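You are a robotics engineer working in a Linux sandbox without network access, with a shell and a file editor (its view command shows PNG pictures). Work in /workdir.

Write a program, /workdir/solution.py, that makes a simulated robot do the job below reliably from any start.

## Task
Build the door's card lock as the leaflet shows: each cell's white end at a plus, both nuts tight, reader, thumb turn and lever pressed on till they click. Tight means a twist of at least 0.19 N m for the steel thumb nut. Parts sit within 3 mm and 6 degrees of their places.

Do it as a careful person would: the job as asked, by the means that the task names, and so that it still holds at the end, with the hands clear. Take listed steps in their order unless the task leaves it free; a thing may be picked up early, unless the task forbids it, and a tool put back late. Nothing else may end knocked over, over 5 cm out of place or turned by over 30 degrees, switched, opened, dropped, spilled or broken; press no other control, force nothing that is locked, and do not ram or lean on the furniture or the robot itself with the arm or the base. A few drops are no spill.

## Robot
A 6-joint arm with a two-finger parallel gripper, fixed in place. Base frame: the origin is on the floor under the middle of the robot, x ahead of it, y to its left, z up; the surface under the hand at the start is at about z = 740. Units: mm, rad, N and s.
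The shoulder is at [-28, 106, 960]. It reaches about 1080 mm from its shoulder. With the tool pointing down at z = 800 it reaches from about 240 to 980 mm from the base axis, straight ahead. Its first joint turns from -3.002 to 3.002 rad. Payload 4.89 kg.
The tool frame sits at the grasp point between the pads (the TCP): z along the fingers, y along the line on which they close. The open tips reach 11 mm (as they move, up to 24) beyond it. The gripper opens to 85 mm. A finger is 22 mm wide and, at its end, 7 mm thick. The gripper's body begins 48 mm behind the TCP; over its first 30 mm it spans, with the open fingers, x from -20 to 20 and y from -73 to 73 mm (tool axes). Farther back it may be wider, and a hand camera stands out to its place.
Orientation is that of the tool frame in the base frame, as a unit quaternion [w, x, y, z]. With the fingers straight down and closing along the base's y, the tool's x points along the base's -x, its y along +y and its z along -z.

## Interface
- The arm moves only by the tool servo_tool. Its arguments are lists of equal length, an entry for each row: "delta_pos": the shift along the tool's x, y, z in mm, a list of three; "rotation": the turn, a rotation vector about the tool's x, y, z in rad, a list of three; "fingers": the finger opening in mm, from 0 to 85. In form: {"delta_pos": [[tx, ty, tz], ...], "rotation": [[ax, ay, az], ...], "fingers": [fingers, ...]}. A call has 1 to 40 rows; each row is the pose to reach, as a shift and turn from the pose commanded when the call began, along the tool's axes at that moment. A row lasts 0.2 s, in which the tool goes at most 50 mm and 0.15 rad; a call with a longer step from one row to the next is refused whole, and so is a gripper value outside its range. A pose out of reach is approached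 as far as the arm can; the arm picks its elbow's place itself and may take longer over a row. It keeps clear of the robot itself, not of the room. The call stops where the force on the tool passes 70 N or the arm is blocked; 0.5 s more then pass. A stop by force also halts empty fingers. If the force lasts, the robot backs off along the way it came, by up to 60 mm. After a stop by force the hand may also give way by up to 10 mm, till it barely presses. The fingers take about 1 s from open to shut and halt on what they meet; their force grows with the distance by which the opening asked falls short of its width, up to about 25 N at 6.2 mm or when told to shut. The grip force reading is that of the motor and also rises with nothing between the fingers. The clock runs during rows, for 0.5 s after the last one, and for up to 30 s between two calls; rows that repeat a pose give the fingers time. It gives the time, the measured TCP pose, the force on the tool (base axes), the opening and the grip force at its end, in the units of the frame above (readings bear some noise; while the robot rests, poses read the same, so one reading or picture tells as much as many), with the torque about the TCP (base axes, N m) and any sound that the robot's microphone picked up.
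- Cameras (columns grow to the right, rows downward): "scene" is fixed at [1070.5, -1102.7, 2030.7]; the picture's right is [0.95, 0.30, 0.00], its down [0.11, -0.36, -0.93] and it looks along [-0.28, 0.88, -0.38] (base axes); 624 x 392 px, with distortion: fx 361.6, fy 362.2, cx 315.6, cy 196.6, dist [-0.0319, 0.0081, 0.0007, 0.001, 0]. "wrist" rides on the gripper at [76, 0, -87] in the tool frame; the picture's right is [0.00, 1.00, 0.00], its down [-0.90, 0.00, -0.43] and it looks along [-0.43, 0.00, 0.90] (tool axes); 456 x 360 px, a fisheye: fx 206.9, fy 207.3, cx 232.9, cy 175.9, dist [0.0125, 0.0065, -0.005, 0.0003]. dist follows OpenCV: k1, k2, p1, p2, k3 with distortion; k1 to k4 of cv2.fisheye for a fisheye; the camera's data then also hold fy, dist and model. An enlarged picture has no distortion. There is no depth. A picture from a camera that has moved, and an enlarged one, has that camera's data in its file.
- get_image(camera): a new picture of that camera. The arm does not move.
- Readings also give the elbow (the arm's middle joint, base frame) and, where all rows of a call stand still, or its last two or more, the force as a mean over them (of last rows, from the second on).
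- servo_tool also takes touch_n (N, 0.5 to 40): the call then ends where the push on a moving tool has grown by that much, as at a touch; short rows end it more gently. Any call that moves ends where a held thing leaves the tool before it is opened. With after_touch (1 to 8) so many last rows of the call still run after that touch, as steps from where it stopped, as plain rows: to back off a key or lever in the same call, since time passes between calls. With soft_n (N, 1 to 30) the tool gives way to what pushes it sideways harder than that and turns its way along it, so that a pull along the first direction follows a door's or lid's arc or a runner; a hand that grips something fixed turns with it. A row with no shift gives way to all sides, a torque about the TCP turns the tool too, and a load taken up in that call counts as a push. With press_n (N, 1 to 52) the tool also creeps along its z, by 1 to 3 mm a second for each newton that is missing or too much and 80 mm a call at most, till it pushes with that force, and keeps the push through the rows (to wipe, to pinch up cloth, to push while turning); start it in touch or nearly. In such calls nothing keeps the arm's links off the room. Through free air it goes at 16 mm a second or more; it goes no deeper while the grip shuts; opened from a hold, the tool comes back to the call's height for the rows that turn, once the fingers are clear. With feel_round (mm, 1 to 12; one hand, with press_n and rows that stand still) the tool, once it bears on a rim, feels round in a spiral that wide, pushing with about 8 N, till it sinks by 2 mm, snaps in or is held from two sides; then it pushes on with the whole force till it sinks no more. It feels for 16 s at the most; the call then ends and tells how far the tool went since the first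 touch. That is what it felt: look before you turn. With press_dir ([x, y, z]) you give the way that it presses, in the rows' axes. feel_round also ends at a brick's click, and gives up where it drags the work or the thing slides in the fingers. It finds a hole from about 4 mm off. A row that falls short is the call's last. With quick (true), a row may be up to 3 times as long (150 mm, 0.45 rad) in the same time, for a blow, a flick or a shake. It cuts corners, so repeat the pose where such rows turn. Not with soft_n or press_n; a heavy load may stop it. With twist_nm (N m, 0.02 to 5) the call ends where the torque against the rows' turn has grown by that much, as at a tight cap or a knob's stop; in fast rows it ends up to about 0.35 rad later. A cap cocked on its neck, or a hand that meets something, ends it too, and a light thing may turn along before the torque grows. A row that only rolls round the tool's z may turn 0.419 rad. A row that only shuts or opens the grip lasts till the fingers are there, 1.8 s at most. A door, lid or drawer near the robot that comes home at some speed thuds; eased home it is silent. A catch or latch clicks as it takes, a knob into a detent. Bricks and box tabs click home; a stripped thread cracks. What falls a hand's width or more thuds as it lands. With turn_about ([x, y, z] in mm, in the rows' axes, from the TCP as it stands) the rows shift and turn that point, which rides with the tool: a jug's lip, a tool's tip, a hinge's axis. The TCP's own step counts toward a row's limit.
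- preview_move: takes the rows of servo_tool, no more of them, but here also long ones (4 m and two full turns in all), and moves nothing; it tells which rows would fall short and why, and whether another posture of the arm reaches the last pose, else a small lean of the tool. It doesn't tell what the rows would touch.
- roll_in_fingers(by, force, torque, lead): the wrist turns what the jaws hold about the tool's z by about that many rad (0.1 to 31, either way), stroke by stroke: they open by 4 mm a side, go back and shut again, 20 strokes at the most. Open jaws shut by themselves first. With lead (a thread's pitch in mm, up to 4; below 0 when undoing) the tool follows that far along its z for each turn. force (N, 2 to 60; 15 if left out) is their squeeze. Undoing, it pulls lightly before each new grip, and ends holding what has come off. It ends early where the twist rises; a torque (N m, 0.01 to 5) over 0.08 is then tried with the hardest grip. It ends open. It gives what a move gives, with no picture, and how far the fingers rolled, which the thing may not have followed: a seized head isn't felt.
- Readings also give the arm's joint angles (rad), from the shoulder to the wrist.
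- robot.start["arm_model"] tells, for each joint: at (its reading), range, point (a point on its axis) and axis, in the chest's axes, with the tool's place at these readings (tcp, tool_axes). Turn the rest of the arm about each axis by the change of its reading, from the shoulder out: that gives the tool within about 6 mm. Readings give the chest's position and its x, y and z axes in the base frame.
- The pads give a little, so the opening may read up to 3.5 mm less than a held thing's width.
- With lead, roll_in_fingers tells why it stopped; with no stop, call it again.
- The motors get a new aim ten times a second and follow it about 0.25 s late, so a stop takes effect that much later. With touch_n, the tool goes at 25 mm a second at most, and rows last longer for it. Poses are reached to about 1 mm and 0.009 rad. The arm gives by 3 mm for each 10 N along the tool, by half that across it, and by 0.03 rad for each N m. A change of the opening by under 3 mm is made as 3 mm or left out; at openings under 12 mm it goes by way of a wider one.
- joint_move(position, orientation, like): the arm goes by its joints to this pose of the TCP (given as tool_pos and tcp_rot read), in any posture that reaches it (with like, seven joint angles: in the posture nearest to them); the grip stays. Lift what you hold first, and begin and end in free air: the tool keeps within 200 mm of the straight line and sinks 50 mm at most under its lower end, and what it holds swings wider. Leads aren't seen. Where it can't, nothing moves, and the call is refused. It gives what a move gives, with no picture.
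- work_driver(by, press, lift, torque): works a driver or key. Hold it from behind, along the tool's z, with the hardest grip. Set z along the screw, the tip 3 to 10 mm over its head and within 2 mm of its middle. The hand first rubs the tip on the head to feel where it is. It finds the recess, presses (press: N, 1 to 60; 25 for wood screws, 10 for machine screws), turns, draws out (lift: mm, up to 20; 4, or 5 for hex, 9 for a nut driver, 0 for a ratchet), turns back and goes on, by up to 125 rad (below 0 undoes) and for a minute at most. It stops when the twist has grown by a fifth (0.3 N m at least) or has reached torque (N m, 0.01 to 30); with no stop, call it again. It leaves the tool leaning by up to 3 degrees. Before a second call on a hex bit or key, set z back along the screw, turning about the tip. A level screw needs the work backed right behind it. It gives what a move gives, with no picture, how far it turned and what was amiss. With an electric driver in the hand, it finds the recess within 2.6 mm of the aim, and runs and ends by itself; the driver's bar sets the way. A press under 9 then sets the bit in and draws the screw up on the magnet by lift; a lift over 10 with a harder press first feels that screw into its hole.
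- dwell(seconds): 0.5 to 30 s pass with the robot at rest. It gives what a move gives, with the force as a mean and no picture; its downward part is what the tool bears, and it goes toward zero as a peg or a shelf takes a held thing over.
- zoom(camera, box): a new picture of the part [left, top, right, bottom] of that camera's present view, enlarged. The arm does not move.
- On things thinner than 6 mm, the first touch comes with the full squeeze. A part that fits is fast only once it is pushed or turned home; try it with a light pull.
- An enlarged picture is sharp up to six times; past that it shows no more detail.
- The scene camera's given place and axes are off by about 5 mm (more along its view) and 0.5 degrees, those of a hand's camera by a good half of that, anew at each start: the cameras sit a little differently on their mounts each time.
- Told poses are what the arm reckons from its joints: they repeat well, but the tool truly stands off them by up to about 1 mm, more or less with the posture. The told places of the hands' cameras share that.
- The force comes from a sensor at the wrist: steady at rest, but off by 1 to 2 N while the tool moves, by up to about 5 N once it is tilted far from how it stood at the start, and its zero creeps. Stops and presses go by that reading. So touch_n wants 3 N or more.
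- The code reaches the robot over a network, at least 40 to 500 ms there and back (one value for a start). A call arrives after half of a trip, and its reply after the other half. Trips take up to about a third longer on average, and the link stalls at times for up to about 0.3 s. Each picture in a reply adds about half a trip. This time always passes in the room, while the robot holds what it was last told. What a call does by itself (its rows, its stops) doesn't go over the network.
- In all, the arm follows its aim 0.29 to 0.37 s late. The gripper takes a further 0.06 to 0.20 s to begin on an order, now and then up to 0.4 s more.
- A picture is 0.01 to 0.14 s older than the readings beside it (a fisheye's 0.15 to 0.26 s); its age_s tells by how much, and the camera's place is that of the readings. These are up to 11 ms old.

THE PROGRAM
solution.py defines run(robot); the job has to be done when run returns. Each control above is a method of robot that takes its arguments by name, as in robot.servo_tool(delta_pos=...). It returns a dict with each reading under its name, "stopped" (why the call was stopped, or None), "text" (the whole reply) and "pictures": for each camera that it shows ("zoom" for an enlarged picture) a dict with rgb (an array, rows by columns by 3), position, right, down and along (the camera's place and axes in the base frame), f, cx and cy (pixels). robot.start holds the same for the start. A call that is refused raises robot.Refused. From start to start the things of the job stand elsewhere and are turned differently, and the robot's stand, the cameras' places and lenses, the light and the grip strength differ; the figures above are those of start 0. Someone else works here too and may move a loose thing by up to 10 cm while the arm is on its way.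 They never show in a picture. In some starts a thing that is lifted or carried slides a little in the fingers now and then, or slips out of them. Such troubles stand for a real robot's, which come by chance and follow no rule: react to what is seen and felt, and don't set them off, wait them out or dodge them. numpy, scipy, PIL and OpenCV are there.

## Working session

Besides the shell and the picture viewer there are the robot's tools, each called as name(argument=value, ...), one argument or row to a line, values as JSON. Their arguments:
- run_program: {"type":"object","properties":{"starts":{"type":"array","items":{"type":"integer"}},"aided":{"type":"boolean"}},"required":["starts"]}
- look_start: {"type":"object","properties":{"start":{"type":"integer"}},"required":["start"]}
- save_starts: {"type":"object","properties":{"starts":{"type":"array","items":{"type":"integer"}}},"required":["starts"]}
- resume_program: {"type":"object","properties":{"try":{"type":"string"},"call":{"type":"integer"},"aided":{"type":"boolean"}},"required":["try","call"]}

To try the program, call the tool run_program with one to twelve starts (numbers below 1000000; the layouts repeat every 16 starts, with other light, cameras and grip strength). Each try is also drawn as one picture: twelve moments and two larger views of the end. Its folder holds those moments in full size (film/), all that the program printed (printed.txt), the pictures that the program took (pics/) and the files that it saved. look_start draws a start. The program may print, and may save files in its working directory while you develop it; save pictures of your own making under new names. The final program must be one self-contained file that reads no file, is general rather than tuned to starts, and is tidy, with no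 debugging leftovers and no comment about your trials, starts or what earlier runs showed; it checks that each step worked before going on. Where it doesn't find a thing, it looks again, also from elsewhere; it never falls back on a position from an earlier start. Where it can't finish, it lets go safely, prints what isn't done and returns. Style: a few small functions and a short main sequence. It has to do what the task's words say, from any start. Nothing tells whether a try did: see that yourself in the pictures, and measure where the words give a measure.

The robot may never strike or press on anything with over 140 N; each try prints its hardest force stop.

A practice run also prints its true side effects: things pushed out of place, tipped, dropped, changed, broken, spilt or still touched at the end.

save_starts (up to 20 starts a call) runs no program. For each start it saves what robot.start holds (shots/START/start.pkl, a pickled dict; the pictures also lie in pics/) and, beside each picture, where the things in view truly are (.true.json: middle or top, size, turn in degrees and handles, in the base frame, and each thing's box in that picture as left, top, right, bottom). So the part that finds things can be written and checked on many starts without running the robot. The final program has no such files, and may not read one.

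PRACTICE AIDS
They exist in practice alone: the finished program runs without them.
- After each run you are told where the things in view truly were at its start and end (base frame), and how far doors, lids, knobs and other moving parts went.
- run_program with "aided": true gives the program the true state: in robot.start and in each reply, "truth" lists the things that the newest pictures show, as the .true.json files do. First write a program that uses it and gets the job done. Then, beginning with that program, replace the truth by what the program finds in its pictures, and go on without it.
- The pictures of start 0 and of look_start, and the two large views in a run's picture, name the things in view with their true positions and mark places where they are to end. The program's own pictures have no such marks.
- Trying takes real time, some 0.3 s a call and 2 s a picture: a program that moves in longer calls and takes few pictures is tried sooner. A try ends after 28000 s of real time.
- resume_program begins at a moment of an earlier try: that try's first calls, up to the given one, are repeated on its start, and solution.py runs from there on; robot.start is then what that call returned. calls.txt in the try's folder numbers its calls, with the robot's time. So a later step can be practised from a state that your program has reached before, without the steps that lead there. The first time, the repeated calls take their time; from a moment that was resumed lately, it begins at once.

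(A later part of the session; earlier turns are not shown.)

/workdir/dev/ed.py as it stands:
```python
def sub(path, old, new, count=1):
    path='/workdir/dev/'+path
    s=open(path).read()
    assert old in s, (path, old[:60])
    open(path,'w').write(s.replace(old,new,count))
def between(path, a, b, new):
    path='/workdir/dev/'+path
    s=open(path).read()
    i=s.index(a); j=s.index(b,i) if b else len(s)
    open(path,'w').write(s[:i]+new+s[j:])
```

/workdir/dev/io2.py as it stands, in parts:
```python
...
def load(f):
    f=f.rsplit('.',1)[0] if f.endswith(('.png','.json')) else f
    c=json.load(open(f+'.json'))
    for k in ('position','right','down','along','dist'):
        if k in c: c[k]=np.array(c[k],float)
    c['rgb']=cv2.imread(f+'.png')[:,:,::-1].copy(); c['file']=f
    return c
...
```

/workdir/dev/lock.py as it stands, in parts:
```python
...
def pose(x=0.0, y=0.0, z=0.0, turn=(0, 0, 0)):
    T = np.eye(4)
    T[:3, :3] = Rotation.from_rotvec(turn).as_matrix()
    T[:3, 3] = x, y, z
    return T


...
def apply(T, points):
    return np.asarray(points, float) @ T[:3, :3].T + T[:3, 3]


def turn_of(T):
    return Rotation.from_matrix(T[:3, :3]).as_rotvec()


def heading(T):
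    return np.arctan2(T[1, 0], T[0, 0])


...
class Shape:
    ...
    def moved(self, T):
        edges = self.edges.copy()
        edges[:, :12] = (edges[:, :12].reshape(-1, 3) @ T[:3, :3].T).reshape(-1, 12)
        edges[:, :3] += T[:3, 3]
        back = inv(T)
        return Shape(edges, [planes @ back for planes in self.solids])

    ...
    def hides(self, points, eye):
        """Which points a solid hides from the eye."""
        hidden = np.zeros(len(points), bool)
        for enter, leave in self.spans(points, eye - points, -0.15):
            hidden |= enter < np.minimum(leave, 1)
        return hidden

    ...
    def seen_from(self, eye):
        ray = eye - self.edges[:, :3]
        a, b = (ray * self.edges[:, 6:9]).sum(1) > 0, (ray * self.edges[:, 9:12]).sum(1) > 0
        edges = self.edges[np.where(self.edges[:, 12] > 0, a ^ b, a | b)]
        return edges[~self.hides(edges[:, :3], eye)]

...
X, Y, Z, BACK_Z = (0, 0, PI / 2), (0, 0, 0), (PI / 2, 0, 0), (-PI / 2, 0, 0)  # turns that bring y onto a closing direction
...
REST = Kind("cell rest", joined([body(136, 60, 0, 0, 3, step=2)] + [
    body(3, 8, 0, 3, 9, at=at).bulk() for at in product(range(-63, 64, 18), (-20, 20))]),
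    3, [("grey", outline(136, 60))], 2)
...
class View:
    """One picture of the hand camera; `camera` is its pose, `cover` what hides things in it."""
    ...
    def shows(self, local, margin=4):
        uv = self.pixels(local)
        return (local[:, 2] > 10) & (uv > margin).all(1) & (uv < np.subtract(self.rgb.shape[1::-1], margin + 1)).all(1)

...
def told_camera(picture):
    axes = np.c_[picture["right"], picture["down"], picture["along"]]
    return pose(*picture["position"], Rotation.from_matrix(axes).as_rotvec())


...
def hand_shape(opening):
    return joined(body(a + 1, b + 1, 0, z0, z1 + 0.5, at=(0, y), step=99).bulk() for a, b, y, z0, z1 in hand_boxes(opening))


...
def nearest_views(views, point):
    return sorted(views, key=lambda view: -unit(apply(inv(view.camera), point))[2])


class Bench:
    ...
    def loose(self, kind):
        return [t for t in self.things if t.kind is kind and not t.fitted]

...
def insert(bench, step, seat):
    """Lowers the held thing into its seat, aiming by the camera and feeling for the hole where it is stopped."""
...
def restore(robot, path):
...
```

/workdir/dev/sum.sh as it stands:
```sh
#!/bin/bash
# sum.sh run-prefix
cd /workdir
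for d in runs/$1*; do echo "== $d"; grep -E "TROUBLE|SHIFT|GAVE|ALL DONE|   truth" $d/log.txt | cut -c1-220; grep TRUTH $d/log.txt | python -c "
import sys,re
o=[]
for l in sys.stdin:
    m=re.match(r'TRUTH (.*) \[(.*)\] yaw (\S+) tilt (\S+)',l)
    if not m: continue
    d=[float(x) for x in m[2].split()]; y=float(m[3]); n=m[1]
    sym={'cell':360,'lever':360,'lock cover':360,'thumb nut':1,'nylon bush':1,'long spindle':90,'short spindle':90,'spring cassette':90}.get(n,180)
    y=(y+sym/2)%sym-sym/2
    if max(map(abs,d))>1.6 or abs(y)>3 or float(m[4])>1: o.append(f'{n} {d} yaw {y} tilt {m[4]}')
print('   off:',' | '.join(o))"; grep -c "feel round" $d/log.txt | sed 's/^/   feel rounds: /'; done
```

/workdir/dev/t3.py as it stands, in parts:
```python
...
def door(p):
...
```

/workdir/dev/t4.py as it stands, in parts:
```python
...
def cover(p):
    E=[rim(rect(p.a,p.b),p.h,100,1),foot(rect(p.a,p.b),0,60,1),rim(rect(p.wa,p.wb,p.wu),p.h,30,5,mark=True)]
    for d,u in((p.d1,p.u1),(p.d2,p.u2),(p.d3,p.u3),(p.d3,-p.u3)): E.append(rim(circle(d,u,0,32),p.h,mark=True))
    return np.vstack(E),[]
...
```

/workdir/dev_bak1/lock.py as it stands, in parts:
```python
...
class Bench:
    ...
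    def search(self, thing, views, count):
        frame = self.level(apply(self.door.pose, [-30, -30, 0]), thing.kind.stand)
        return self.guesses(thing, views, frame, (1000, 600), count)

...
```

run_program(
  starts=[0,1,4,5],
  aided=true,
)

```text
start 0: the program ran to its end; ended at 1390 s after 565 calls; force stops 0; side effects: none; picture: runs/028_start0/film.png
truly, at the start (base frame, mm): long spindle middle [839.0, 435.0, 783.0], turned -40.0 degrees; short spindle middle [872.0, 408.0, 777.0], turned -40.0 degrees; spring cassette middle [783.0, 263.0, 746.0], turned -88.0 degrees; clutch motor middle [646.0, 400.0, 750.0], turned -65.0 degrees; circuit board middle [236.0, 605.0, 746.0], turned -135.0 degrees; cell holder middle [282.0, 666.0, 745.0], turned 112.0 degrees; green cell middle [358.0, 904.0, 747.0], turned 16.0 degrees; green cell middle [354.0, 809.0, 747.0], turned 123.0 degrees; green cell middle [570.0, 846.0, 747.0], turned 82.0 degrees; green cell middle [502.0, 734.0, 750.0], turned 111.0 degrees; lock cover middle [437.0, 435.0, 754.0], turned -43.0 degrees; nylon bush middle [497.0, 591.0, 744.0], turned 138.0 degrees; steel thumb nut middle [438.0, 693.0, 747.0], turned -41.0 degrees; steel thumb nut middle [506.0, 524.0, 747.0], turned -12.0 degrees; card reader middle [698.0, 182.0, 747.0], turned -118.0 degrees; thumb turn middle [544.0, 440.0, 754.0], turned 69.0 degrees
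truly, at the end (base frame, mm): long spindle middle [680.0, 544.0, 797.0], turned -44.0 degrees; spring cassette middle [680.0, 544.0, 796.0], turned -135.0 degrees; clutch motor middle [648.0, 575.0, 793.0], turned 135.0 degrees; circuit board middle [620.0, 603.0, 799.0], turned 135.0 degrees; cell holder middle [575.0, 648.0, 788.0], turned -45.0 degrees; green cell middle [358.0, 904.0, 747.0], turned 16.0 degrees; green cell middle [555.0, 667.0, 793.0], turned 45.0 degrees; green cell middle [570.0, 846.0, 747.0], turned 82.0 degrees; green cell middle [502.0, 734.0, 750.0], turned 111.0 degrees; lock cover middle [437.0, 435.0, 754.0], turned -43.0 degrees; nylon bush middle [497.0, 591.0, 744.0], turned 138.0 degrees; steel thumb nut middle [438.0, 693.0, 747.0], turned -41.0 degrees; steel thumb nut middle [506.0, 524.0, 747.0], turned -12.0 degrees; card reader middle [698.0, 182.0, 747.0], turned -118.0 degrees; thumb turn middle [544.0, 440.0, 754.0], turned 69.0 degrees; lever handle middle [875.0, 339.0, 791.0], turned -39.0 degrees
cell: the cell was not found
cell: the cell was not found
cell: the cell was not found
cell: the cell was not found
cell: the cell was not found
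cell: the cell was not found
cell: the cell was not found
cell: the cell was not found
cell: the cell was not found
cell: the cell was not found
cell: the cell was not found
cell: the cell was not found

start 1: the program ran to its end; ended at 4739 s after 1247 calls; force stops 0; side effects: lock block tipped; lock block on the floor; lock nut1 on the floor; lock lever on the floor; picture: runs/028_start1/film.png
truly, at the start (base frame, mm): spring cassette middle [981.0, -301.0, 746.0], turned -25.0 degrees; clutch motor middle [595.0, -348.0, 750.0], turned -160.0 degrees; circuit board middle [618.0, 245.0, 746.0], turned 126.0 degrees; cell holder middle [747.0, 248.0, 745.0], turned -137.0 degrees; green cell middle [1075.0, 277.0, 747.0], turned -175.0 degrees; lock cover middle [636.0, -83.0, 754.0], turned -94.0 degrees; card reader middle [687.0, -332.0, 747.0], turned -126.0 degrees; thumb turn middle [735.0, -79.0, 754.0], turned -95.0 degrees; lever handle middle [832.0, -292.0, 791.0], turned -97.0 degrees
truly, at the end (base frame, mm): green cell middle [865.0, 76.0, 793.0], turned -180.0 degrees; green cell middle [865.0, 93.0, 793.0], turned 0.0 degrees; green cell middle [866.0, 112.0, 793.0], turned -180.0 degrees; lock cover middle [865.0, 11.0, 795.0], turned -90.0 degrees; nylon bush middle [941.0, -75.0, 744.0], turned 49.0 degrees; steel thumb nut middle [775.0, 156.0, 747.0], turned 119.0 degrees; card reader middle [687.0, -332.0, 747.0], turned -126.0 degrees; thumb turn middle [732.0, -90.0, 754.0], turned 0.0 degrees; lever handle middle [417.0, 316.0, 14.0], turned -14.0 degrees; zero button middle [675.0, 490.0, 751.0], turned -77.0 degrees; red service button middle [735.0, 490.0, 751.0], turned -88.0 degrees; eight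 button middle [795.0, 490.0, 751.0], turned -90.0 degrees; one button middle [675.0, 545.0, 751.0], turned -94.0 degrees; three button middle [735.0, 545.0, 751.0], turned -85.0 degrees; cell rest middle [862.0, 311.0, 744.0], turned -103.0 degrees; hash button middle [795.0, 545.0, 751.0], turned -98.0 degrees
clutch motor: the arm cannot get there
spring cassette: the fingers met something beside the spring cassette
thumb nut: the thumb nut was not found
thumb nut: the thumb nut was not found
thumb nut: the thumb nut was not found
thumb nut: the thumb nut was not found
thumb nut: the thumb nut was not found
thumb nut: the thumb nut was not found
thumb nut: the thumb nut was not found
thumb nut: the thumb nut was not found
thumb nut: the thumb nut was not found
thumb nut: the thumb nut was not found
thumb nut: the thumb nut was not found
thumb nut: the thumb nut was not found

start 4: the program crashed; ended at 164 s after 53 calls; force stops 0; side effects: none; picture: runs/028_start4/film.png
truly, at the start (base frame, mm): long spindle middle [875.0, 405.0, 783.0], turned -38.0 degrees; spring cassette middle [623.0, 446.0, 746.0], turned 161.0 degrees; clutch motor middle [799.0, 259.0, 750.0], turned -82.0 degrees; circuit board middle [381.0, 574.0, 746.0], turned 116.0 degrees; cell holder middle [280.0, 631.0, 745.0], turned 136.0 degrees; green cell middle [422.0, 860.0, 747.0], turned 163.0 degrees; green cell middle [571.0, 874.0, 747.0], turned 148.0 degrees; green cell middle [494.0, 685.0, 751.0], turned 156.0 degrees; green cell middle [526.0, 770.0, 747.0], turned -114.0 degrees; lock cover middle [532.0, 412.0, 754.0], turned -44.0 degrees; nylon bush middle [545.0, 281.0, 744.0], turned -169.0 degrees; steel thumb nut middle [477.0, 569.0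, 747.0], turned 51.0 degrees; steel thumb nut middle [518.0, 539.0, 747.0], turned 14.0 degrees; card reader middle [708.0, 199.0, 747.0], turned 49.0 degrees; thumb turn middle [722.0, 342.0, 754.0], turned 143.0 degrees; lever handle middle [913.0, 310.0, 791.0], turned -38.0 degrees
truly, at the end (base frame, mm): spring cassette middle [623.0, 446.0, 746.0], turned 161.0 degrees; clutch motor middle [799.0, 259.0, 750.0], turned -82.0 degrees; circuit board middle [381.0, 574.0, 746.0], turned 116.0 degrees; cell holder middle [280.0, 631.0, 745.0], turned 136.0 degrees; green cell middle [422.0, 860.0, 747.0], turned 163.0 degrees; green cell middle [571.0, 874.0, 747.0], turned 148.0 degrees; green cell middle [526.0, 770.0, 747.0], turned -114.0 degrees; lock cover middle [532.0, 412.0, 754.0], turned -44.0 degrees; nylon bush middle [545.0, 281.0, 744.0], turned -169.0 degrees; card reader middle [708.0, 199.0, 747.0], turned 49.0 degrees; thumb turn middle [722.0, 342.0, 754.0], turned 143.0 degrees; lever handle middle [913.0, 310.0, 791.0], turned -38.0 degrees; leaflet middle [823.0, 696.0, 873.0], turned -45.0 degrees; cell rest middle [449.0, 722.0, 744.0], turned -42.0 degrees; spindle block middle [885.0, 345.0, 767.0], turned -38.0 degrees
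Traceback (most recent call last):
  File "solution.py", line 1423, in run
    bench.survey()
    ~~~~~~~~~~~~^^
  File "solution.py", line 790, in survey
    self.locate(lever)
    ~~~~~~~~~~~^^^^^^^
  File "solution.py", line 930, in locate
    views = next(filter(None, looks()), None)
  File "solution.py", line 926, in looks
    yield self.examine(thing, lead)
          ~~~~~~~~~~~~^^^^^^^^^^^^^
  File "solution.py", line 903, in examine
    views = [self.look_down(point, max(270, 2 * kind.radius), 2 * kind.radius + 80, aside=apply(spin(turn + way), [65, 0, 0]))
             ~~~~~~~~~~~~~~^^^^^^^^^^^^^^^^^^^^^^^^^^^^^^^^^^^^^^^^^^^^^^^^^^^^^^^^^^^^^^^^^^^^^^^^^^^^^^^^^^^^^^^^^^^^^^^^^^^
  File "solution.py", line 852, in look_down
    raise Trouble("there is no room to look from")
<run_path>.Trouble: there is no room to look from

start 5: the program crashed; ended at 194 s after 56 calls; force stops 0; side effects: none; picture: runs/028_start5/film.png
truly, at the start (base frame, mm): spring cassette middle [992.0, 403.0, 746.0], turned 98.0 degrees; clutch motor middle [692.0, 363.0, 750.0], turned 65.0 degrees; circuit board middle [472.0, 623.0, 746.0], turned 40.0 degrees; cell holder middle [581.0, 849.0, 745.0], turned 74.0 degrees; green cell middle [436.0, 903.0, 747.0], turned 139.0 degrees; green cell middle [385.0, 606.0, 747.0], turned -105.0 degrees; green cell middle [552.0, 701.0, 747.0], turned 56.0 degrees; lock cover middle [498.0, 404.0, 754.0], turned -45.0 degrees; nylon bush middle [799.0, 252.0, 744.0], turned -48.0 degrees; steel thumb nut middle [530.0, 549.0, 747.0], turned -90.0 degrees; card reader middle [736.0, 170.0, 747.0], turned 6.0 degrees; thumb turn middle [632.0, 395.0, 754.0], turned -89.0 degrees; lever handle middle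 [880.0, 323.0, 791.0], turned -41.0 degrees; zero button middle [202.0, 753.0, 751.0], turned -32.0 degrees; one button middle [163.0, 792.0, 751.0], turned -49.0 degrees; five button middle [124.0, 831.0, 751.0], turned -55.0 degrees
truly, at the end (base frame, mm): spring cassette middle [992.0, 403.0, 746.0], turned 98.0 degrees; clutch motor middle [692.0, 363.0, 750.0], turned 65.0 degrees; circuit board middle [472.0, 623.0, 746.0], turned 40.0 degrees; cell holder middle [581.0, 849.0, 745.0], turned 74.0 degrees; green cell middle [472.0, 765.0, 751.0], turned 45.0 degrees; lock cover middle [498.0, 404.0, 754.0], turned -45.0 degrees; nylon bush middle [799.0, 252.0, 744.0], turned -48.0 degrees; steel thumb nut middle [673.0, 443.0, 747.0], turned 32.0 degrees; card reader middle [736.0, 170.0, 747.0], turned 6.0 degrees; thumb turn middle [632.0, 395.0, 754.0], turned -89.0 degrees; lever handle middle [880.0, 323.0, 791.0], turned -41.0 degrees; cell rest middle [484.0, 753.0, 744.0], turned -45.0 degrees; leaflet middle [813.0, 678.0, 873.0], turned -47.0 degrees; blue service button middle [290.0, 919.0, 751.0], turned -49.0 degrees; four button middle [209.0, 916.0, 751.0], turned -51.0 degrees
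Traceback (most recent call last):
  File "solution.py", line 1423, in run
    bench.survey()
    ~~~~~~~~~~~~^^
  File "solution.py", line 790, in survey
    self.locate(lever)
    ~~~~~~~~~~~^^^^^^^
  File "solution.py", line 930, in locate
    views = next(filter(None, looks()), None)
  File "solution.py", line 926, in looks
    yield self.examine(thing, lead)
          ~~~~~~~~~~~~^^^^^^^^^^^^^
  File "solution.py", line 903, in examine
    views = [self.look_down(point, max(270, 2 * kind.radius), 2 * kind.radius + 80, aside=apply(spin(turn + way), [65, 0, 0]))
             ~~~~~~~~~~~~~~^^^^^^^^^^^^^^^^^^^^^^^^^^^^^^^^^^^^^^^^^^^^^^^^^^^^^^^^^^^^^^^^^^^^^^^^^^^^^^^^^^^^^^^^^^^^^^^^^^^
  File "solution.py", line 852, in look_down
    raise Trouble("there is no room to look from")
<run_path>.Trouble: there is no room to look from
```

```bash
cd /workdir; dev/sum.sh 028
```

```text
== runs/028_start0
SHIFT circuit board [-200.43 -145.82  -50.05]
TROUBLE the cell was not found call 225
   truth [('cell holder', [575.0, 648.0, 788.0], -45.0, 0), ('green cell', [358.0, 904.0, 747.0], 16.0, 0), ('green cell', [555.0, 667.0, 793.0], 45.0, 9), ('green cell', [570.0, 846.0, 747.0], 82.0, 0), ('green cell', [
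TROUBLE the cell was not found call 259
   truth [('cell holder', [575.0, 648.0, 788.0], -45.0, 0), ('green cell', [358.0, 904.0, 747.0], 16.0, 0), ('green cell', [555.0, 667.0, 793.0], 45.0, 9), ('green cell', [570.0, 846.0, 747.0], 82.0, 0), ('green cell', [
TROUBLE the cell was not found call 287
   truth [('cell holder', [575.0, 648.0, 788.0], -45.0, 0), ('green cell', [358.0, 904.0, 747.0], 16.0, 0), ('green cell', [555.0, 667.0, 793.0], 45.0, 9), ('green cell', [570.0, 846.0, 747.0], 82.0, 0), ('green cell', [
TROUBLE the cell was not found call 321
   truth [('cell holder', [575.0, 648.0, 788.0], -45.0, 0), ('green cell', [358.0, 904.0, 747.0], 16.0, 0), ('green cell', [555.0, 667.0, 793.0], 45.0, 9), ('green cell', [570.0, 846.0, 747.0], 82.0, 0), ('green cell', [
TROUBLE the cell was not found call 349
   truth [('cell holder', [575.0, 648.0, 788.0], -45.0, 0), ('green cell', [358.0, 904.0, 747.0], 16.0, 0), ('green cell', [555.0, 667.0, 793.0], 45.0, 9), ('green cell', [570.0, 846.0, 747.0], 82.0, 0), ('green cell', [
TROUBLE the cell was not found call 377
   truth [('cell holder', [575.0, 648.0, 788.0], -45.0, 0), ('green cell', [358.0, 904.0, 747.0], 16.0, 0), ('green cell', [555.0, 667.0, 793.0], 45.0, 9), ('green cell', [570.0, 846.0, 747.0], 82.0, 0), ('green cell', [
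TROUBLE the cell was not found call 411
   truth [('cell holder', [575.0, 648.0, 788.0], -45.0, 0), ('green cell', [358.0, 904.0, 747.0], 16.0, 0), ('green cell', [555.0, 667.0, 793.0], 45.0, 9), ('green cell', [570.0, 846.0, 747.0], 82.0, 0), ('green cell', [
TROUBLE the cell was not found call 445
   truth [('cell holder', [575.0, 648.0, 788.0], -45.0, 0), ('green cell', [358.0, 904.0, 747.0], 16.0, 0), ('green cell', [555.0, 667.0, 793.0], 45.0, 9), ('green cell', [570.0, 846.0, 747.0], 82.0, 0), ('green cell', [
TROUBLE the cell was not found call 473
   truth [('cell holder', [575.0, 648.0, 788.0], -45.0, 0), ('green cell', [358.0, 904.0, 747.0], 16.0, 0), ('green cell', [555.0, 667.0, 793.0], 45.0, 9), ('green cell', [570.0, 846.0, 747.0], 82.0, 0), ('green cell', [
TROUBLE the cell was not found call 507
   truth [('cell holder', [575.0, 648.0, 788.0], -45.0, 0), ('green cell', [358.0, 904.0, 747.0], 16.0, 0), ('green cell', [555.0, 667.0, 793.0], 45.0, 9), ('green cell', [570.0, 846.0, 747.0], 82.0, 0), ('green cell', [
TROUBLE the cell was not found call 535
   truth [('cell holder', [575.0, 648.0, 788.0], -45.0, 0), ('green cell', [358.0, 904.0, 747.0], 16.0, 0), ('green cell', [555.0, 667.0, 793.0], 45.0, 9), ('green cell', [570.0, 846.0, 747.0], 82.0, 0), ('green cell', [
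TROUBLE the cell was not found call 563
   truth [('cell holder', [575.0, 648.0, 788.0], -45.0, 0), ('green cell', [358.0, 904.0, 747.0], 16.0, 0), ('green cell', [555.0, 667.0, 793.0], 45.0, 9), ('green cell', [570.0, 846.0, 747.0], 82.0, 0), ('green cell', [
GAVE UP the cell could not be fitted
   off: cell [-0.0, -1.2, -0.4] yaw 0.0 tilt 9
   feel rounds: 0
== runs/028_start1
TROUBLE the arm cannot get there call 90
   truth [('clutch motor', [595.0, -348.0, 750.0], -160.0, 0)]
SHIFT spring cassette [-126.87 -196.02  -49.93]
TROUBLE the fingers met something beside the spring cassette call 202
   truth [('spring cassette', [686.0, 189.0, 746.0], 2.0, 0)]
SHIFT cell [-126.87 -196.02  -49.93]
SHIFT cell [-188.7  -169.52  -49.91]
TROUBLE the thumb nut was not found call 469
   truth [('steel thumb nut', [775.0, 156.0, 747.0], 119.0, 0), ('steel thumb nut', [662.0, -5.0, 12.0], -20.0, 90)]
TROUBLE the thumb nut was not found call 540
   truth [('steel thumb nut', [775.0, 156.0, 747.0], 119.0, 0), ('steel thumb nut', [662.0, -5.0, 12.0], -20.0, 90)]
TROUBLE the thumb nut was not found call 606
   truth [('steel thumb nut', [775.0, 156.0, 747.0], 119.0, 0), ('steel thumb nut', [662.0, -5.0, 12.0], -20.0, 90)]
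TROUBLE the thumb nut was not found call 678
   truth [('steel thumb nut', [775.0, 156.0, 747.0], 119.0, 0), ('steel thumb nut', [662.0, -5.0, 12.0], -20.0, 90)]
TROUBLE the thumb nut was not found call 749
   truth [('steel thumb nut', [775.0, 156.0, 747.0], 119.0, 0), ('steel thumb nut', [662.0, -5.0, 12.0], -20.0, 90)]
TROUBLE the thumb nut was not found call 820
   truth [('steel thumb nut', [775.0, 156.0, 747.0], 119.0, 0), ('steel thumb nut', [662.0, -5.0, 12.0], -20.0, 90)]
TROUBLE the thumb nut was not found call 892
   truth [('steel thumb nut', [775.0, 156.0, 747.0], 119.0, 0), ('steel thumb nut', [662.0, -5.0, 12.0], -20.0, 90)]
TROUBLE the thumb nut was not found call 964
   truth [('steel thumb nut', [775.0, 156.0, 747.0], 119.0, 0), ('steel thumb nut', [662.0, -5.0, 12.0], -20.0, 90)]
TROUBLE the thumb nut was not found call 1030
   truth [('steel thumb nut', [775.0, 156.0, 747.0], 119.0, 0), ('steel thumb nut', [662.0, -5.0, 12.0], -20.0, 90)]
TROUBLE the thumb nut was not found call 1102
   truth [('steel thumb nut', [775.0, 156.0, 747.0], 119.0, 0), ('steel thumb nut', [662.0, -5.0, 12.0], -20.0, 90)]
TROUBLE the thumb nut was not found call 1173
   truth [('steel thumb nut', [775.0, 156.0, 747.0], 119.0, 0), ('steel thumb nut', [662.0, -5.0, 12.0], -20.0, 90)]
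TROUBLE the thumb nut was not found call 1245
   truth [('steel thumb nut', [775.0, 156.0, 747.0], 119.0, 0), ('steel thumb nut', [662.0, -5.0, 12.0], -20.0, 90)]
GAVE UP the thumb nut could not be fitted
   off: circuit board [1.2, -2.1, 0.2] yaw 0.0 tilt 0 | cell [0.6, -1.2, -0.1] yaw 0.0 tilt 9 | cell [0.6, -1.2, -0.1] yaw 0.0 tilt 3 | cell [1.6, -1.3, -0.1] yaw 0.0 tilt 9 | cell [0.6, -1.4, -0.1] yaw 0.0 tilt 27
   feel rounds: 4
== runs/028_start4
   off: 
   feel rounds: 0
== runs/028_start5
   off: 
   feel rounds: 0
```

```bash
cd /workdir && grep -v resid runs/028_start4/log.txt | cut -c1-200; grep -v resid runs/028_start5/log.txt | tail -12 | cut -c1-200; echo; grep -v resid runs/028_start0/log.txt | sed -n '3,22p' | cut -c1-200;  grep -v resid runs/028_start0/log.txt | grep -A16 "CHECKPOINT 7" | cut -c1-200
```

```text
door 0.00 0.67 0.82 [670.51 543.52 792.82]
calib 0.88 [675.86 547.59 789.6 ] [-0.   -0.   -0.79] [2.99 3.25 5.78] [-0.38 -0.16  3.45]
survey lock cover 0.90 [  -5.4  -198.28  -49.9 ]
survey card reader 0.87 [ 270.14 -223.48  -50.13]
survey cell holder 0.66 [-338.6  -221.62  -49.97]
survey cell rest 0.93 [-281.82  -35.59  -49.92]
survey lever 0.72 [-353.31  288.36  -19.82]
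survey spring cassette 0.93 [  35.39 -109.32  -50.05]
survey circuit board 0.96 [-226.46 -190.25  -49.97]
survey clutch motor 0.77 [ 291.71 -117.11  -50.11]
survey nylon bush 0.88 [  96.49 -281.34  -50.07]
survey thumb nut 0.94 [-154.88 -124.97  -49.96]
survey thumb nut 0.90 [-104.5  -118.24  -50.  ]
survey thumb turn 0.65 [ 179.05 -114.71  -50.08]
survey cell 0.95 [-262.28   51.59  -49.93]
survey cell 0.88 [-224.92  -31.31  -49.3 ]
survey cell 0.66 [-365.15 -224.41  -49.5 ]
survey cell 0.55 [-292.37  158.52  -49.89]
inspect lever 0.24 0.08 [ 1.94 -1.89 -0.01]
   again 0.24 0.08 [ 1.94 -1.89 -0.01]
leads [array([-203.,  253.,  -29.]), array([-242.,  333.,  -31.]), array([-215.,  224.,   23.])]
examine lever 0.18 [667.   964.32 785.99] door [-301.07  288.28   -3.46] tilt 23.61
survey clutch motor 0.74 [ 142.7  -119.3   -49.99]
survey nylon bush 1.00 [ 296.29 -120.95  -49.95]
survey thumb nut 0.87 [ 71.85 -76.56 -50.01]
survey thumb nut 0.89 [-103.31 -102.89  -50.09]
survey thumb turn 0.73 [  76.71 -139.33  -50.03]
survey cell 0.84 [-246.02 -165.14  -50.16]
survey cell 0.70 [-197.75 -105.1   -50.1 ]
survey cell 0.00 [-420.7    79.61  -50.13]
survey cell 0.00 [-196.13   22.76  -50.06]
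inspect lever 0.25 0.14 [ 2.86 -0.68 -0.  ]
   again 0.25 0.14 [ 2.86 -0.68 -0.  ]
leads [array([-221.,  337.,  -30.]), array([-204.,  218.,   23.]), array([-371.,  324.,   14.])]

survey lock cover 0.78 [ -38.71 -248.65  -50.09]
survey card reader 0.97 [ 324.2  -242.63  -49.97]
survey cell holder 0.96 [-312.22 -195.06  -50.08]
survey cell rest 0.00 [-281.99   18.    -50.05]
survey lever 0.83 [334.16  44.79 -19.98]
survey spring cassette 0.96 [ 327.16 -125.35  -49.99]
survey circuit board 0.96 [-301.91 -270.99  -50.07]
survey clutch motor 0.87 [ 133.01 -126.1   -49.98]
survey nylon bush 0.91 [-107.24  -96.21  -50.04]
survey thumb nut 0.83 [ -53.1  -137.05  -50.03]
survey thumb nut 0.84 [-220.36  -65.48  -50.05]
survey thumb turn 0.76 [  33.02 -168.65  -50.02]
survey cell 0.94 [-362.16  -43.    -50.07]
survey cell 0.69 [-302.46 -257.22  -50.06]
survey cell 0.00 [-235.94  139.3   -50.04]
survey cell 0.00 [-426.4    28.43  -50.08]
inspect lever 0.83 0.70 [ 0.18 -0.38 -0.03]
cpu 167.18 7148.92
CHECKPOINT 0 call 40
inspect long spindle 0.92 0.90 [-0.18 -0.68  0.12]
CHECKPOINT 7 call 190
inspect cell 0.23 0.11 [ 1.14  0.34 -0.  ]
   again 0.26 0.09 [-16.02 -12.35  -0.01]
leads [array([-448., -311.,  -44.]), array([-138., -311.,  -41.])]
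examine cell 0.16 [ 66.02 701.53 812.34] door [-489.45 -323.07   22.13] tilt 1.24
examine cell 0.18 [317.89 472.41 775.19] door [-149.34 -306.69  -14.96] tilt 0.39
leads []
TROUBLE the cell was not found call 225
CHECKPOINT trouble225 call 225
   truth [('cell holder', [575.0, 648.0, 788.0], -45.0, 0), ('green cell', [358.0, 904.0, 747.0], 16.0, 0), ('green cell', [555.0, 667.0, 793.0], 45.0, 9), ('green cell', [570.0, 846.0, 747.0], 82.0, 
examine cell 0.16 [246.36 553.55 791.35] door [-257.31 -299.99    1.18] tilt 1.40
leads [array([-456., -305.,    6.])]
examine cell 0.20 [113.24 667.24 760.04] door [-431.82 -313.87  -30.15] tilt 5.18
leads []
TROUBLE the cell was not found call 259
CHECKPOINT trouble259 call 259
   truth [('cell holder', [575.0, 648.0, 788.0], -45.0, 0), ('green cell', [358.0, 904.0, 747.0], 16.0, 0), ('green cell', [555.0, 667.0, 793.0], 45.0, 9), ('green cell', [570.0, 846.0, 747.0], 82.0, 
```

```bash
cd /workdir && sed -n '84,100p' runs/028_start1/texts.txt | cut -c1-330; grep -v resid runs/028_start1/log.txt | sed -n '3,22p' | cut -c1-160;  grep -A22 "CHECKPOINT 2 " runs/028_start1/log.txt | cut -c1-200; grep -n "thud\|heard" runs/028_start1/texts.txt | cut -c1-260
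```

```text
84 zoom [('camera', 'wrist')] None None None None 
85 servo_tool [] [787.0, -286.5, 788.1] [0.4, -0.2, 0.1] [0.04, 0.06, 0.04] 30.8 
86 servo_tool [('touch_n', 5)] [787.0, -286.6, 770.2] [0.5, -0.5, 0.7] [0.1, 0.09, 0.06] 30.8 
87 servo_tool [] [787.2, -286.9, 770.7] [0.1, -0.3, 0.5] [-0.05, 0.05, 0.08] 20.0 
88 servo_tool [] [787.3, -287.1, 790.5] [0.6, -0.2, -2.1] [-0.12, 0.17, 0.0] 20.0 
89 zoom [('camera', 'wrist')] None None None None 
90 servo_tool [] [859.4, 4.5, 845.7] [-25.0, 8.7, 6.7] [0.0, 0.32, -1.1] 18.7 
91 servo_tool [] [859.4, 4.8, 844.8] [-24.2, 9.2, 5.3] [0.06, 0.49, -1.11] 18.4 
92 servo_tool [] [859.2, 4.9, 844.5] [-24.7, 9.5, 4.8] [0.06, 0.49, -1.1] 18.0 
93 servo_tool [('touch_n', 4)] [854.9, 5.1, 844.4] [-17.3, 0.3, 3.3] [-0.13, 0.46, -0.87] 13.7 stopped in row 3: the force on the tool changed by as much as was asked; the commanded pose now lies on the row's line, as far along as the tool got
94 servo_tool [] [854.8, 5.6, 844.0] [-0.3, 0.3, 0.1] [-0.05, -0.04, 0.0] 19.6 
95 servo_tool [] [859.8, 4.5, 888.5] [0.1, 0.4, -0.3] [-0.06, 0.05, 0.01] 19.6 
96 servo_tool [] [904.9, 57.9, 933.9] [-0.4, -0.1, -0.1] [0.01, -0.06, 0.01] 19.6 
97 zoom [('camera', 'wrist')] None None None None 
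98 servo_tool [] [894.2, -54.6, 933.2] [0.0, 0.4, 0.0] [-0.05, 0.02, 0.01] 19.6 
99 zoom [('camera', 'wrist')] None None None None 
100 servo_tool [] [942.7, -77.0, 933.4] [0.0, 0.5, 0.5] [-0.08, 0.01, -0.02] 19.6 
survey lock cover 0.96 [  94.08 -228.48  -50.02]
survey card reader 0.94 [ 343.6  -177.79  -50.12]
survey cell holder 0.70 [-235.8  -119.48  -49.92]
survey cell rest 0.98 [-300.98   -1.24  -49.87]
survey lever 0.56 [308.    17.63 -20.13]
survey spring cassette 0.00 [312.28 116.52 -50.13]
survey circuit board 0.98 [-234.4  -246.34  -49.9 ]
survey clutch motor 0.90 [299.37 -56.18 -50.11]
survey nylon bush 0.55 [-148.81  -88.01  -49.93]
survey thumb nut 0.00 [ -19.34 -145.69  -49.98]
survey thumb nut 0.00 [  89.18 -129.34  -50.02]
survey thumb turn 0.40 [-143.15  -92.39  -50.06]
survey cell 0.62 [-267.26  209.39  -49.93]
survey cell 0.00 [-250.18   65.38  -49.91]
survey cell 0.00 [-372.41   88.12  -49.87]
survey cell 0.00 [-153.53   88.12  -49.95]
inspect lever 0.71 0.47 [ 0.66  0.11 -0.01]
   again 0.71 0.47 [ 0.66  0.11 -0.01]
cpu 167.29 7153.09
CHECKPOINT 0 call 40
CHECKPOINT 2 call 80
      resid [-0.09  0.4   0.34] [-6.    1.99  0.  ] False {}
inspect clutch motor 0.51 0.11 [-0.25 -0.66  1.17]
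   again 0.87 0.10 [  0.5  -20.25   0.68]
grasp [ 4.86 -0.   35.62] width 24 lean 0.13 then 0.12 rest 0.00 cost 7.50 open 31
      resid [-0.08  0.06  0.22] [2.6  3.72 1.92] False {}
pregrasp clutch motor 0.46 [ 0.69 -5.95 -3.96] z -3.31 tilt 14.81
      resid [0.23 0.07 0.41] [ 1.18  1.98 -0.38] False {}
      resid [ 0.16 -0.53  1.18] [ 1.05  0.02 -0.4 ] False {'touch_n': 5}
      resid [-0.04 -0.23  0.2 ] [ 3.01 -0.11 -0.03] False {}
   grip 20.00 24 [0.1, -0.3, 0.5] [0.24 0.2  0.64]
      resid [-0.14 -0.03  0.4 ] [ 4.46 -2.23  2.28] False {}
   hold 0.28 [0.33 0.75 0.07] [-0.22  0.03 -0.19] 20.00
   slid? 0.56 [-1.03 -0.53  7.94] [ -1.19 -17.5   -1.32]
      resid [ 7.55 -4.45 -2.45] [  0.21 -24.95  32.96] False {}
TROUBLE the arm cannot get there call 90
CHECKPOINT trouble90 call 90
   truth [('clutch motor', [595.0, -348.0, 750.0], -160.0, 0)]
      resid [ 0.  -0.3  0.9] [-1.95 -5.91  0.27] False {}
      resid [ 0.2 -0.4  1. ] [-1.95 -5.91  0.27] False {}
      resid [   4.5   -0.6 -109.2] [  4.3  -24.08  25.99] True {'touch_n': 4}
      resid [ 0.1 -1.1  0.4] [ 5.96 -2.08 -2.2 ] False {}
      resid [-4.9  0.4  0.9] [ -0.27  18.16 -27.87] False {}
189:189 servo_tool [] [665.4, 138.0, 774.5] [0.0, 0.1, -0.6] [0.02, 0.02, 0.0] 41.9 heard: thud, thud, thud, thud
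```

```bash
cd /workdir && cat > dev/rp.py <<'EOF'
"""offline helpers: rebuild views of a run"""
import sys,re,glob,time; sys.path.insert(0,'/workdir/dev')
from lock import *
import lock
from io2 import *
np.set_printoptions(precision=2,suppress=True,linewidth=200)
class R: start={}; Refused=Exception
def quiet(): lock.log=lambda *a:None
def loud(): lock.log=lambda *a:print(*[f"{x:.2f}" if isinstance(x,(float,np.floating)) else x for x in a])
def cp(run,name): return restore(R,f'/workdir/runs/{run}/cp_{name}.pkl')[0]
def calls(run):
    out={};pos=None
    for l in open(f'/workdir/runs/{run}/texts.txt'):
        n,name=l.split()[:2]
        m=re.search(r'\] \[([-\d., ]+)\] \[[-\d., ]+\] \[[-\d., ]+\] ([\d.]+)',l)
        if m: pos=([float(x) for x in m[1].split(',')],float(m[2]))
        out[int(n)]=(name,pos)
    return out
def view(run,n,b,C={}):
    if run not in C: C[run]=calls(run)
    name,(pos,w)=C[run][n]
    f=glob.glob(f'/workdir/runs/{run}/pics/{n:03d}_*.png')
    f=[x for x in f if 'zoom' in x or name!='zoom'][0]
    p=load(f); arm=b.arm
    tool=pose(*pos,turn_of(told_camera(p)@inv(arm.mount)))
    return View(p,tool,tool@arm.mount@arm.mount_error,hand_shape(round(w)).moved(tool))
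def zooms(run,a=0,z=10**6): return [n for n,(name,_) in calls(run).items() if name=='zoom' and a<=n<=z]
def dframe(b,p): return apply(inv(b.door.pose),p)
EOF
cat > dev/t21.py <<'EOF'
from rp import *
run='028_start0'; b=cp(run,0); Z=zooms(run,0,40); print(Z)
V=[view(run,n,b) for n in Z[7:15]]
for t in b.things: print(t.kind.name,dframe(b,t.pose[:3,3]),np.degrees(heading(inv(b.door.pose)@t.pose)).round())
th=b.loose(REST)[0]
v=nearest_views(V,th.middle)[0]
S=th.kind.shape.moved(th.pose)
print(len(S.seen_from(v.camera[:3,3])), v.shows(apply(inv(v.camera),S.edges[:,:3])).mean(), v.cover.hides(S.edges[:,:3],v.camera[:3,3]).mean())
for t in b.things: print(t.kind.name,t.kind.shape.moved(t.pose).hides(S.edges[:,:3],v.camera[:3,3]).mean().round(2),end='; ')
EOF
cd dev; OMP_NUM_THREADS=1 python t21.py
```

```text
[4, 9, 11, 13, 16, 18, 20, 22, 24, 26, 28, 31, 34, 36, 38, 40]Traceback (most recent call last):
  File "/workdir/dev/t21.py", line 3, in <module>
    V=[view(run,n,b) for n in Z[7:15]]
       ~~~~^^^^^^^^^
  File "/workdir/dev/rp.py", line 23, in view
    f=[x for x in f if 'zoom' in x or name!='zoom'][0]
      ~~~~~~~~~~~~~~~~~~~~~~~~~~~~~~~~~~~~~~~~~~~~~^^^
IndexError: list index out of range
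```

```bash
cd /workdir; ls runs/028_start0/pics | grep png | head -22 | tr '\n' ' '; head -12 runs/028_start0/calls.txt; head -8 runs/028_start0/texts.txt | cut -c1-100
```

```text
000_scene.png 000_wrist.png 002_wrist.png 005_zoom.png 012_zoom.png 014_zoom.png 017_zoom.png 021_zoom.png 024_zoom.png 026_zoom.png 029_zoom.png 031_zoom.png 034_zoom.png 036_zoom.png 040_zoom.png 044_zoom.png 047_zoom.png 049_zoom.png 052_zoom.png 054_zoom.png 058_zoom.png 064_zoom.png 1 3.0 s servo_tool
2 3.1 s get_image
3 11.0 s servo_tool
4 11.1 s zoom
5 17.9 s servo_tool
6 20.5 s servo_tool
7 22.0 s servo_tool
8 23.9 s servo_tool
9 23.9 s zoom
10 27.6 s servo_tool
11 27.6 s zoom
12 29.9 s servo_tool
1 servo_tool [] [455.6, 572.2, 1103.9] [-0.2, -0.4, -0.6] [0.06, -0.03, -0.01] 85.1 
2 get_image [('camera', 'wrist')] None None None None 
3 servo_tool [] [577.6, 625.9, 1103.6] [-0.9, -0.4, 0.1] [0.07, -0.12, 0.0] 85.1 
4 zoom [('camera', 'wrist')] None None None None 
5 servo_tool [] [696.0, 527.8, 836.5] [-0.5, 0.2, 0.2] [-0.02, -0.08, 0.01] 0.0 
6 servo_tool [('touch_n', 4)] [696.1, 528.0, 814.4] [-0.2, 0.1, 1.3] [-0.01, -0.03, 0.01] 0.0 stoppe
7 servo_tool [] [696.1, 528.0, 884.5] [-0.4, 0.2, 0.0] [-0.04, -0.05, -0.01] 60.2 
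8 servo_tool [] [744.3, 578.8, 894.0] [-0.6, -0.1, -0.1] [0.01, -0.08, -0.01] 60.2 
```

```bash
cd /workdir/dev; python - <<'EOF'
from ed import *
sub('rp.py','''    f=glob.glob(f'/workdir/runs/{run}/pics/{n:03d}_*.png')
    f=[x for x in f if 'zoom' in x or name!='zoom'][0]
''','''    f=sorted(glob.glob(f'/workdir/runs/{run}/pics/*_zoom.png'),key=lambda s:int(s.split('/')[-1].split('_')[0]))[zooms(run).index(n)]
''')
EOF
OMP_NUM_THREADS=1 python t21.py
```

```text
[4, 9, 11, 13, 16, 18, 20, 22, 24, 26, 28, 31, 34, 36, 38, 40]
door [-0.  0.  0.] 0.0
leaflet [ 55.82 107.69 -50.01] 3.0
neighbours [  0.01   0.   -50.  ] -0.0
lock cover [ -38.71 -248.65  -50.09] 2.0
card reader [ 324.2  -242.63  -49.97] 107.0
cell holder [-312.22 -195.06  -50.08] 157.0
cell rest [-281.99   18.    -50.05] -0.0
lever [334.37  44.42 -20.01] 5.0
spring cassette [ 327.16 -125.35  -49.99] 51.0
circuit board [-301.91 -270.99  -50.07] 90.0
clutch motor [ 133.01 -126.1   -49.98] 159.0
nylon bush [-107.24  -96.21  -50.04] 7.0
thumb nut [ -53.1  -137.05  -50.03] 1.0
thumb nut [-220.36  -65.48  -50.05] 8.0
thumb turn [  33.02 -168.65  -50.02] 115.0
cell [-362.16  -43.    -50.07] 167.0
cell [-302.46 -257.22  -50.06] 0.0
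cell [-235.94  139.3   -50.04] 133.0
cell [-426.4    28.43  -50.08] 57.0
spindle block [290.58  40.28 -50.03] 5.0
long spindle [245.79  35.99 -44.05] 5.0
short spindle [288.59  40.08 -44.03] 5.0
300 0.0 0.0
door 0.0; leaflet 0.0; neighbours 0.0; lock cover 0.0; card reader 0.0; cell holder 0.0; cell rest 0.25; lever 0.0; spring cassette 0.0; circuit board 0.0; clutch motor 0.0; nylon bush 0.0; thumb nut 0.0; thumb nut 0.0; thumb turn 0.0; cell 0.0; cell 0.0; cell 0.0; cell 0.0; spindle block 0.0; long spindle 0.0; short spindle 0.0; 
```

```bash
cd /workdir; grep -hE "^inspect|   again|pregrasp|   hold|slid" runs/028_start[01]/log.txt | sed 's/\[.*\] z/z/; s/\[.*//' | awk '{printf "%s; ", $0} /hold/ {print ""}' | cut -c1-260 | head -50; grep -n -A12 "TROUBLE the fingers" runs/028_start1/log.txt | grep -v resid | head -12; grep -B12 "TROUBLE the fingers" runs/028_start1/log.txt
```

```text
inspect lever 0.83 0.70 ; inspect long spindle 0.92 0.90 ; pregrasp long spindle 0.97 z 6.57 tilt 0.52;    hold 0.72 ; 
   hold 0.68 ; 
   hold 0.90 ; 
inspect short spindle 0.91 0.87 ; pregrasp short spindle 0.77 z 6.25 tilt 0.23;    hold 0.94 ; 
   hold 0.98 ; 
   hold 0.98 ; 
inspect clutch motor 1.00 0.99 ; pregrasp clutch motor 0.76 z -0.30 tilt 0.33;    hold 0.74 ; 
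   hold 0.76 ; 
   hold 0.89 ; 
inspect spring cassette 0.82 0.76 ; pregrasp spring cassette 0.95 z 0.34 tilt 0.25;    hold 0.92 ; 
   hold 0.90 ; 
   hold 0.92 ; 
inspect cell holder 0.93 0.91 ; 
pregrasp cell holder 0.93 z 0.08 tilt 0.11; 
   hold 0.89 ; 
   hold 0.92 ; 
   hold 0.90 ; 
inspect circuit board 0.93 0.87 ; pregrasp circuit board 0.83 z 0.37 tilt 1.07; pregrasp circuit board 0.91 z -0.32 tilt 0.06;    hold 0.79 ; 
   hold 0.90 ; 
   hold 0.81 ; 
inspect cell 0.75 0.68 ; pregrasp cell 0.83 z -0.29 tilt 0.03;    hold 0.88 ; 
   hold 0.88 ; 
   hold 0.90 ; 
inspect cell 0.23 0.11 ;    again 0.26 0.09 ; inspect lever 0.71 0.47 ;    again 0.71 0.47 ; inspect long spindle 0.84 0.73 ; pregrasp long spindle 0.91 z 5.95 tilt 0.36;    hold 0.89 ; 
   hold 0.62 ; 
   hold 0.84 ; 
inspect short spindle 0.81 0.76 ; pregrasp short spindle 0.62 z 5.92 tilt 0.25;    hold 0.60 ; 
   hold 0.85 ; 
   hold 0.87 ; 
inspect clutch motor 0.51 0.11 ;    again 0.87 0.10 ; pregrasp clutch motor 0.46 z -3.31 tilt 14.81;    hold 0.28 ; 
   slid? 0.56 ; pregrasp clutch motor 0.97 z 0.01 tilt 0.26;    hold 0.60 ; 
   slid? 0.73 ;    hold 0.73 ; 
   hold 0.89 ; 
inspect spring cassette 0.77 0.69 ; pregrasp spring cassette 0.85 z -0.03 tilt 0.20; pregrasp spring cassette 0.03 z -0.29 tilt 0.07; pregrasp spring cassette 0.82 z -0.23 tilt 0.27;    hold 0.88 ; 
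   hold 0.88 ; 
   hold 0.88 ; 
inspect cell holder 0.95 0.94 ; 
pregrasp cell holder 0.77 z -0.02 tilt 0.09; 
   hold 0.72 ; 
   hold 0.76 ; 
   hold 0.75 ; 
inspect circuit board 0.91 0.90 ; pregrasp circuit board 0.85 z -0.39 tilt 0.12;    hold 0.75 ; 
   hold 0.75 ; 
   hold 0.72 ; 
inspect cell 0.75 0.59 ;    again 0.75 0.59 ; pregrasp cell 0.86 z 0.05 tilt 0.03;    hold 0.80 ; 
   hold 0.94 ; 
   hold 0.91 ; 
inspect cell 0.70 0.57 ;    again 0.70 0.57 ; pregrasp cell 0.90 z 0.19 tilt 0.17;    hold 0.71 ; 
   hold 0.92 ; 
   hold 0.86 ; 
235:TROUBLE the fingers met something beside the spring cassette call 202
236-CHECKPOINT trouble202 call 202
237-   truth [('spring cassette', [686.0, 189.0, 746.0], 2.0, 0)]
243-examine spring cassette 0.86 [687.35 189.92 745.24] door [-178.75 -178.69  -44.48] tilt 1.55
244-grasp [ 0.   0.  24.4] width 42 lean 0.00 then 0.00 rest 0.00 cost 0.00 open 51
247-pregrasp spring cassette 0.82 [-0.12 -0.31  0.1 ] z -0.23 tilt 0.27
      resid [-0.99  0.02 -5.76] [ 2.24  1.06 -1.44] True {'touch_n': 4}
      resid [-0.7   0.02  0.  ] [ 2.24  1.06 -1.44] False {}
      resid [-0.5  -0.28 -0.5 ] [ 2.24  1.06 -1.44] False {}
      resid [-0.32  0.12  0.04] [2.   0.   2.02] False {}
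      resid [-0.13 -0.44 -0.36] [ 2. -0.  0.] False {}
      resid [-0.16 -0.1  -0.06] [ 2. -0. -0.] False {}
examine spring cassette 0.78 [670.64 138.01 745.16] door [-126.85 -195.42  -44.57] tilt 1.38
grasp [ 0.   0.  24.4] width 42 lean 0.00 then 0.00 rest 0.00 cost 0.00 open 51
      resid [-0.68  0.24  0.15] [ 1.51 -1.13 -1.61] False {}
pregrasp spring cassette 0.03 [0.   0.01 0.01] z -0.29 tilt 0.07
      resid [-0.58  0.24  0.06] [ 1.56 -3.22 -0.71] False {}
      resid [-0.58  0.34 -8.69] [ 1.56 -1.22 -0.71] True {'touch_n': 5}
TROUBLE the fingers met something beside the spring cassette call 202
```

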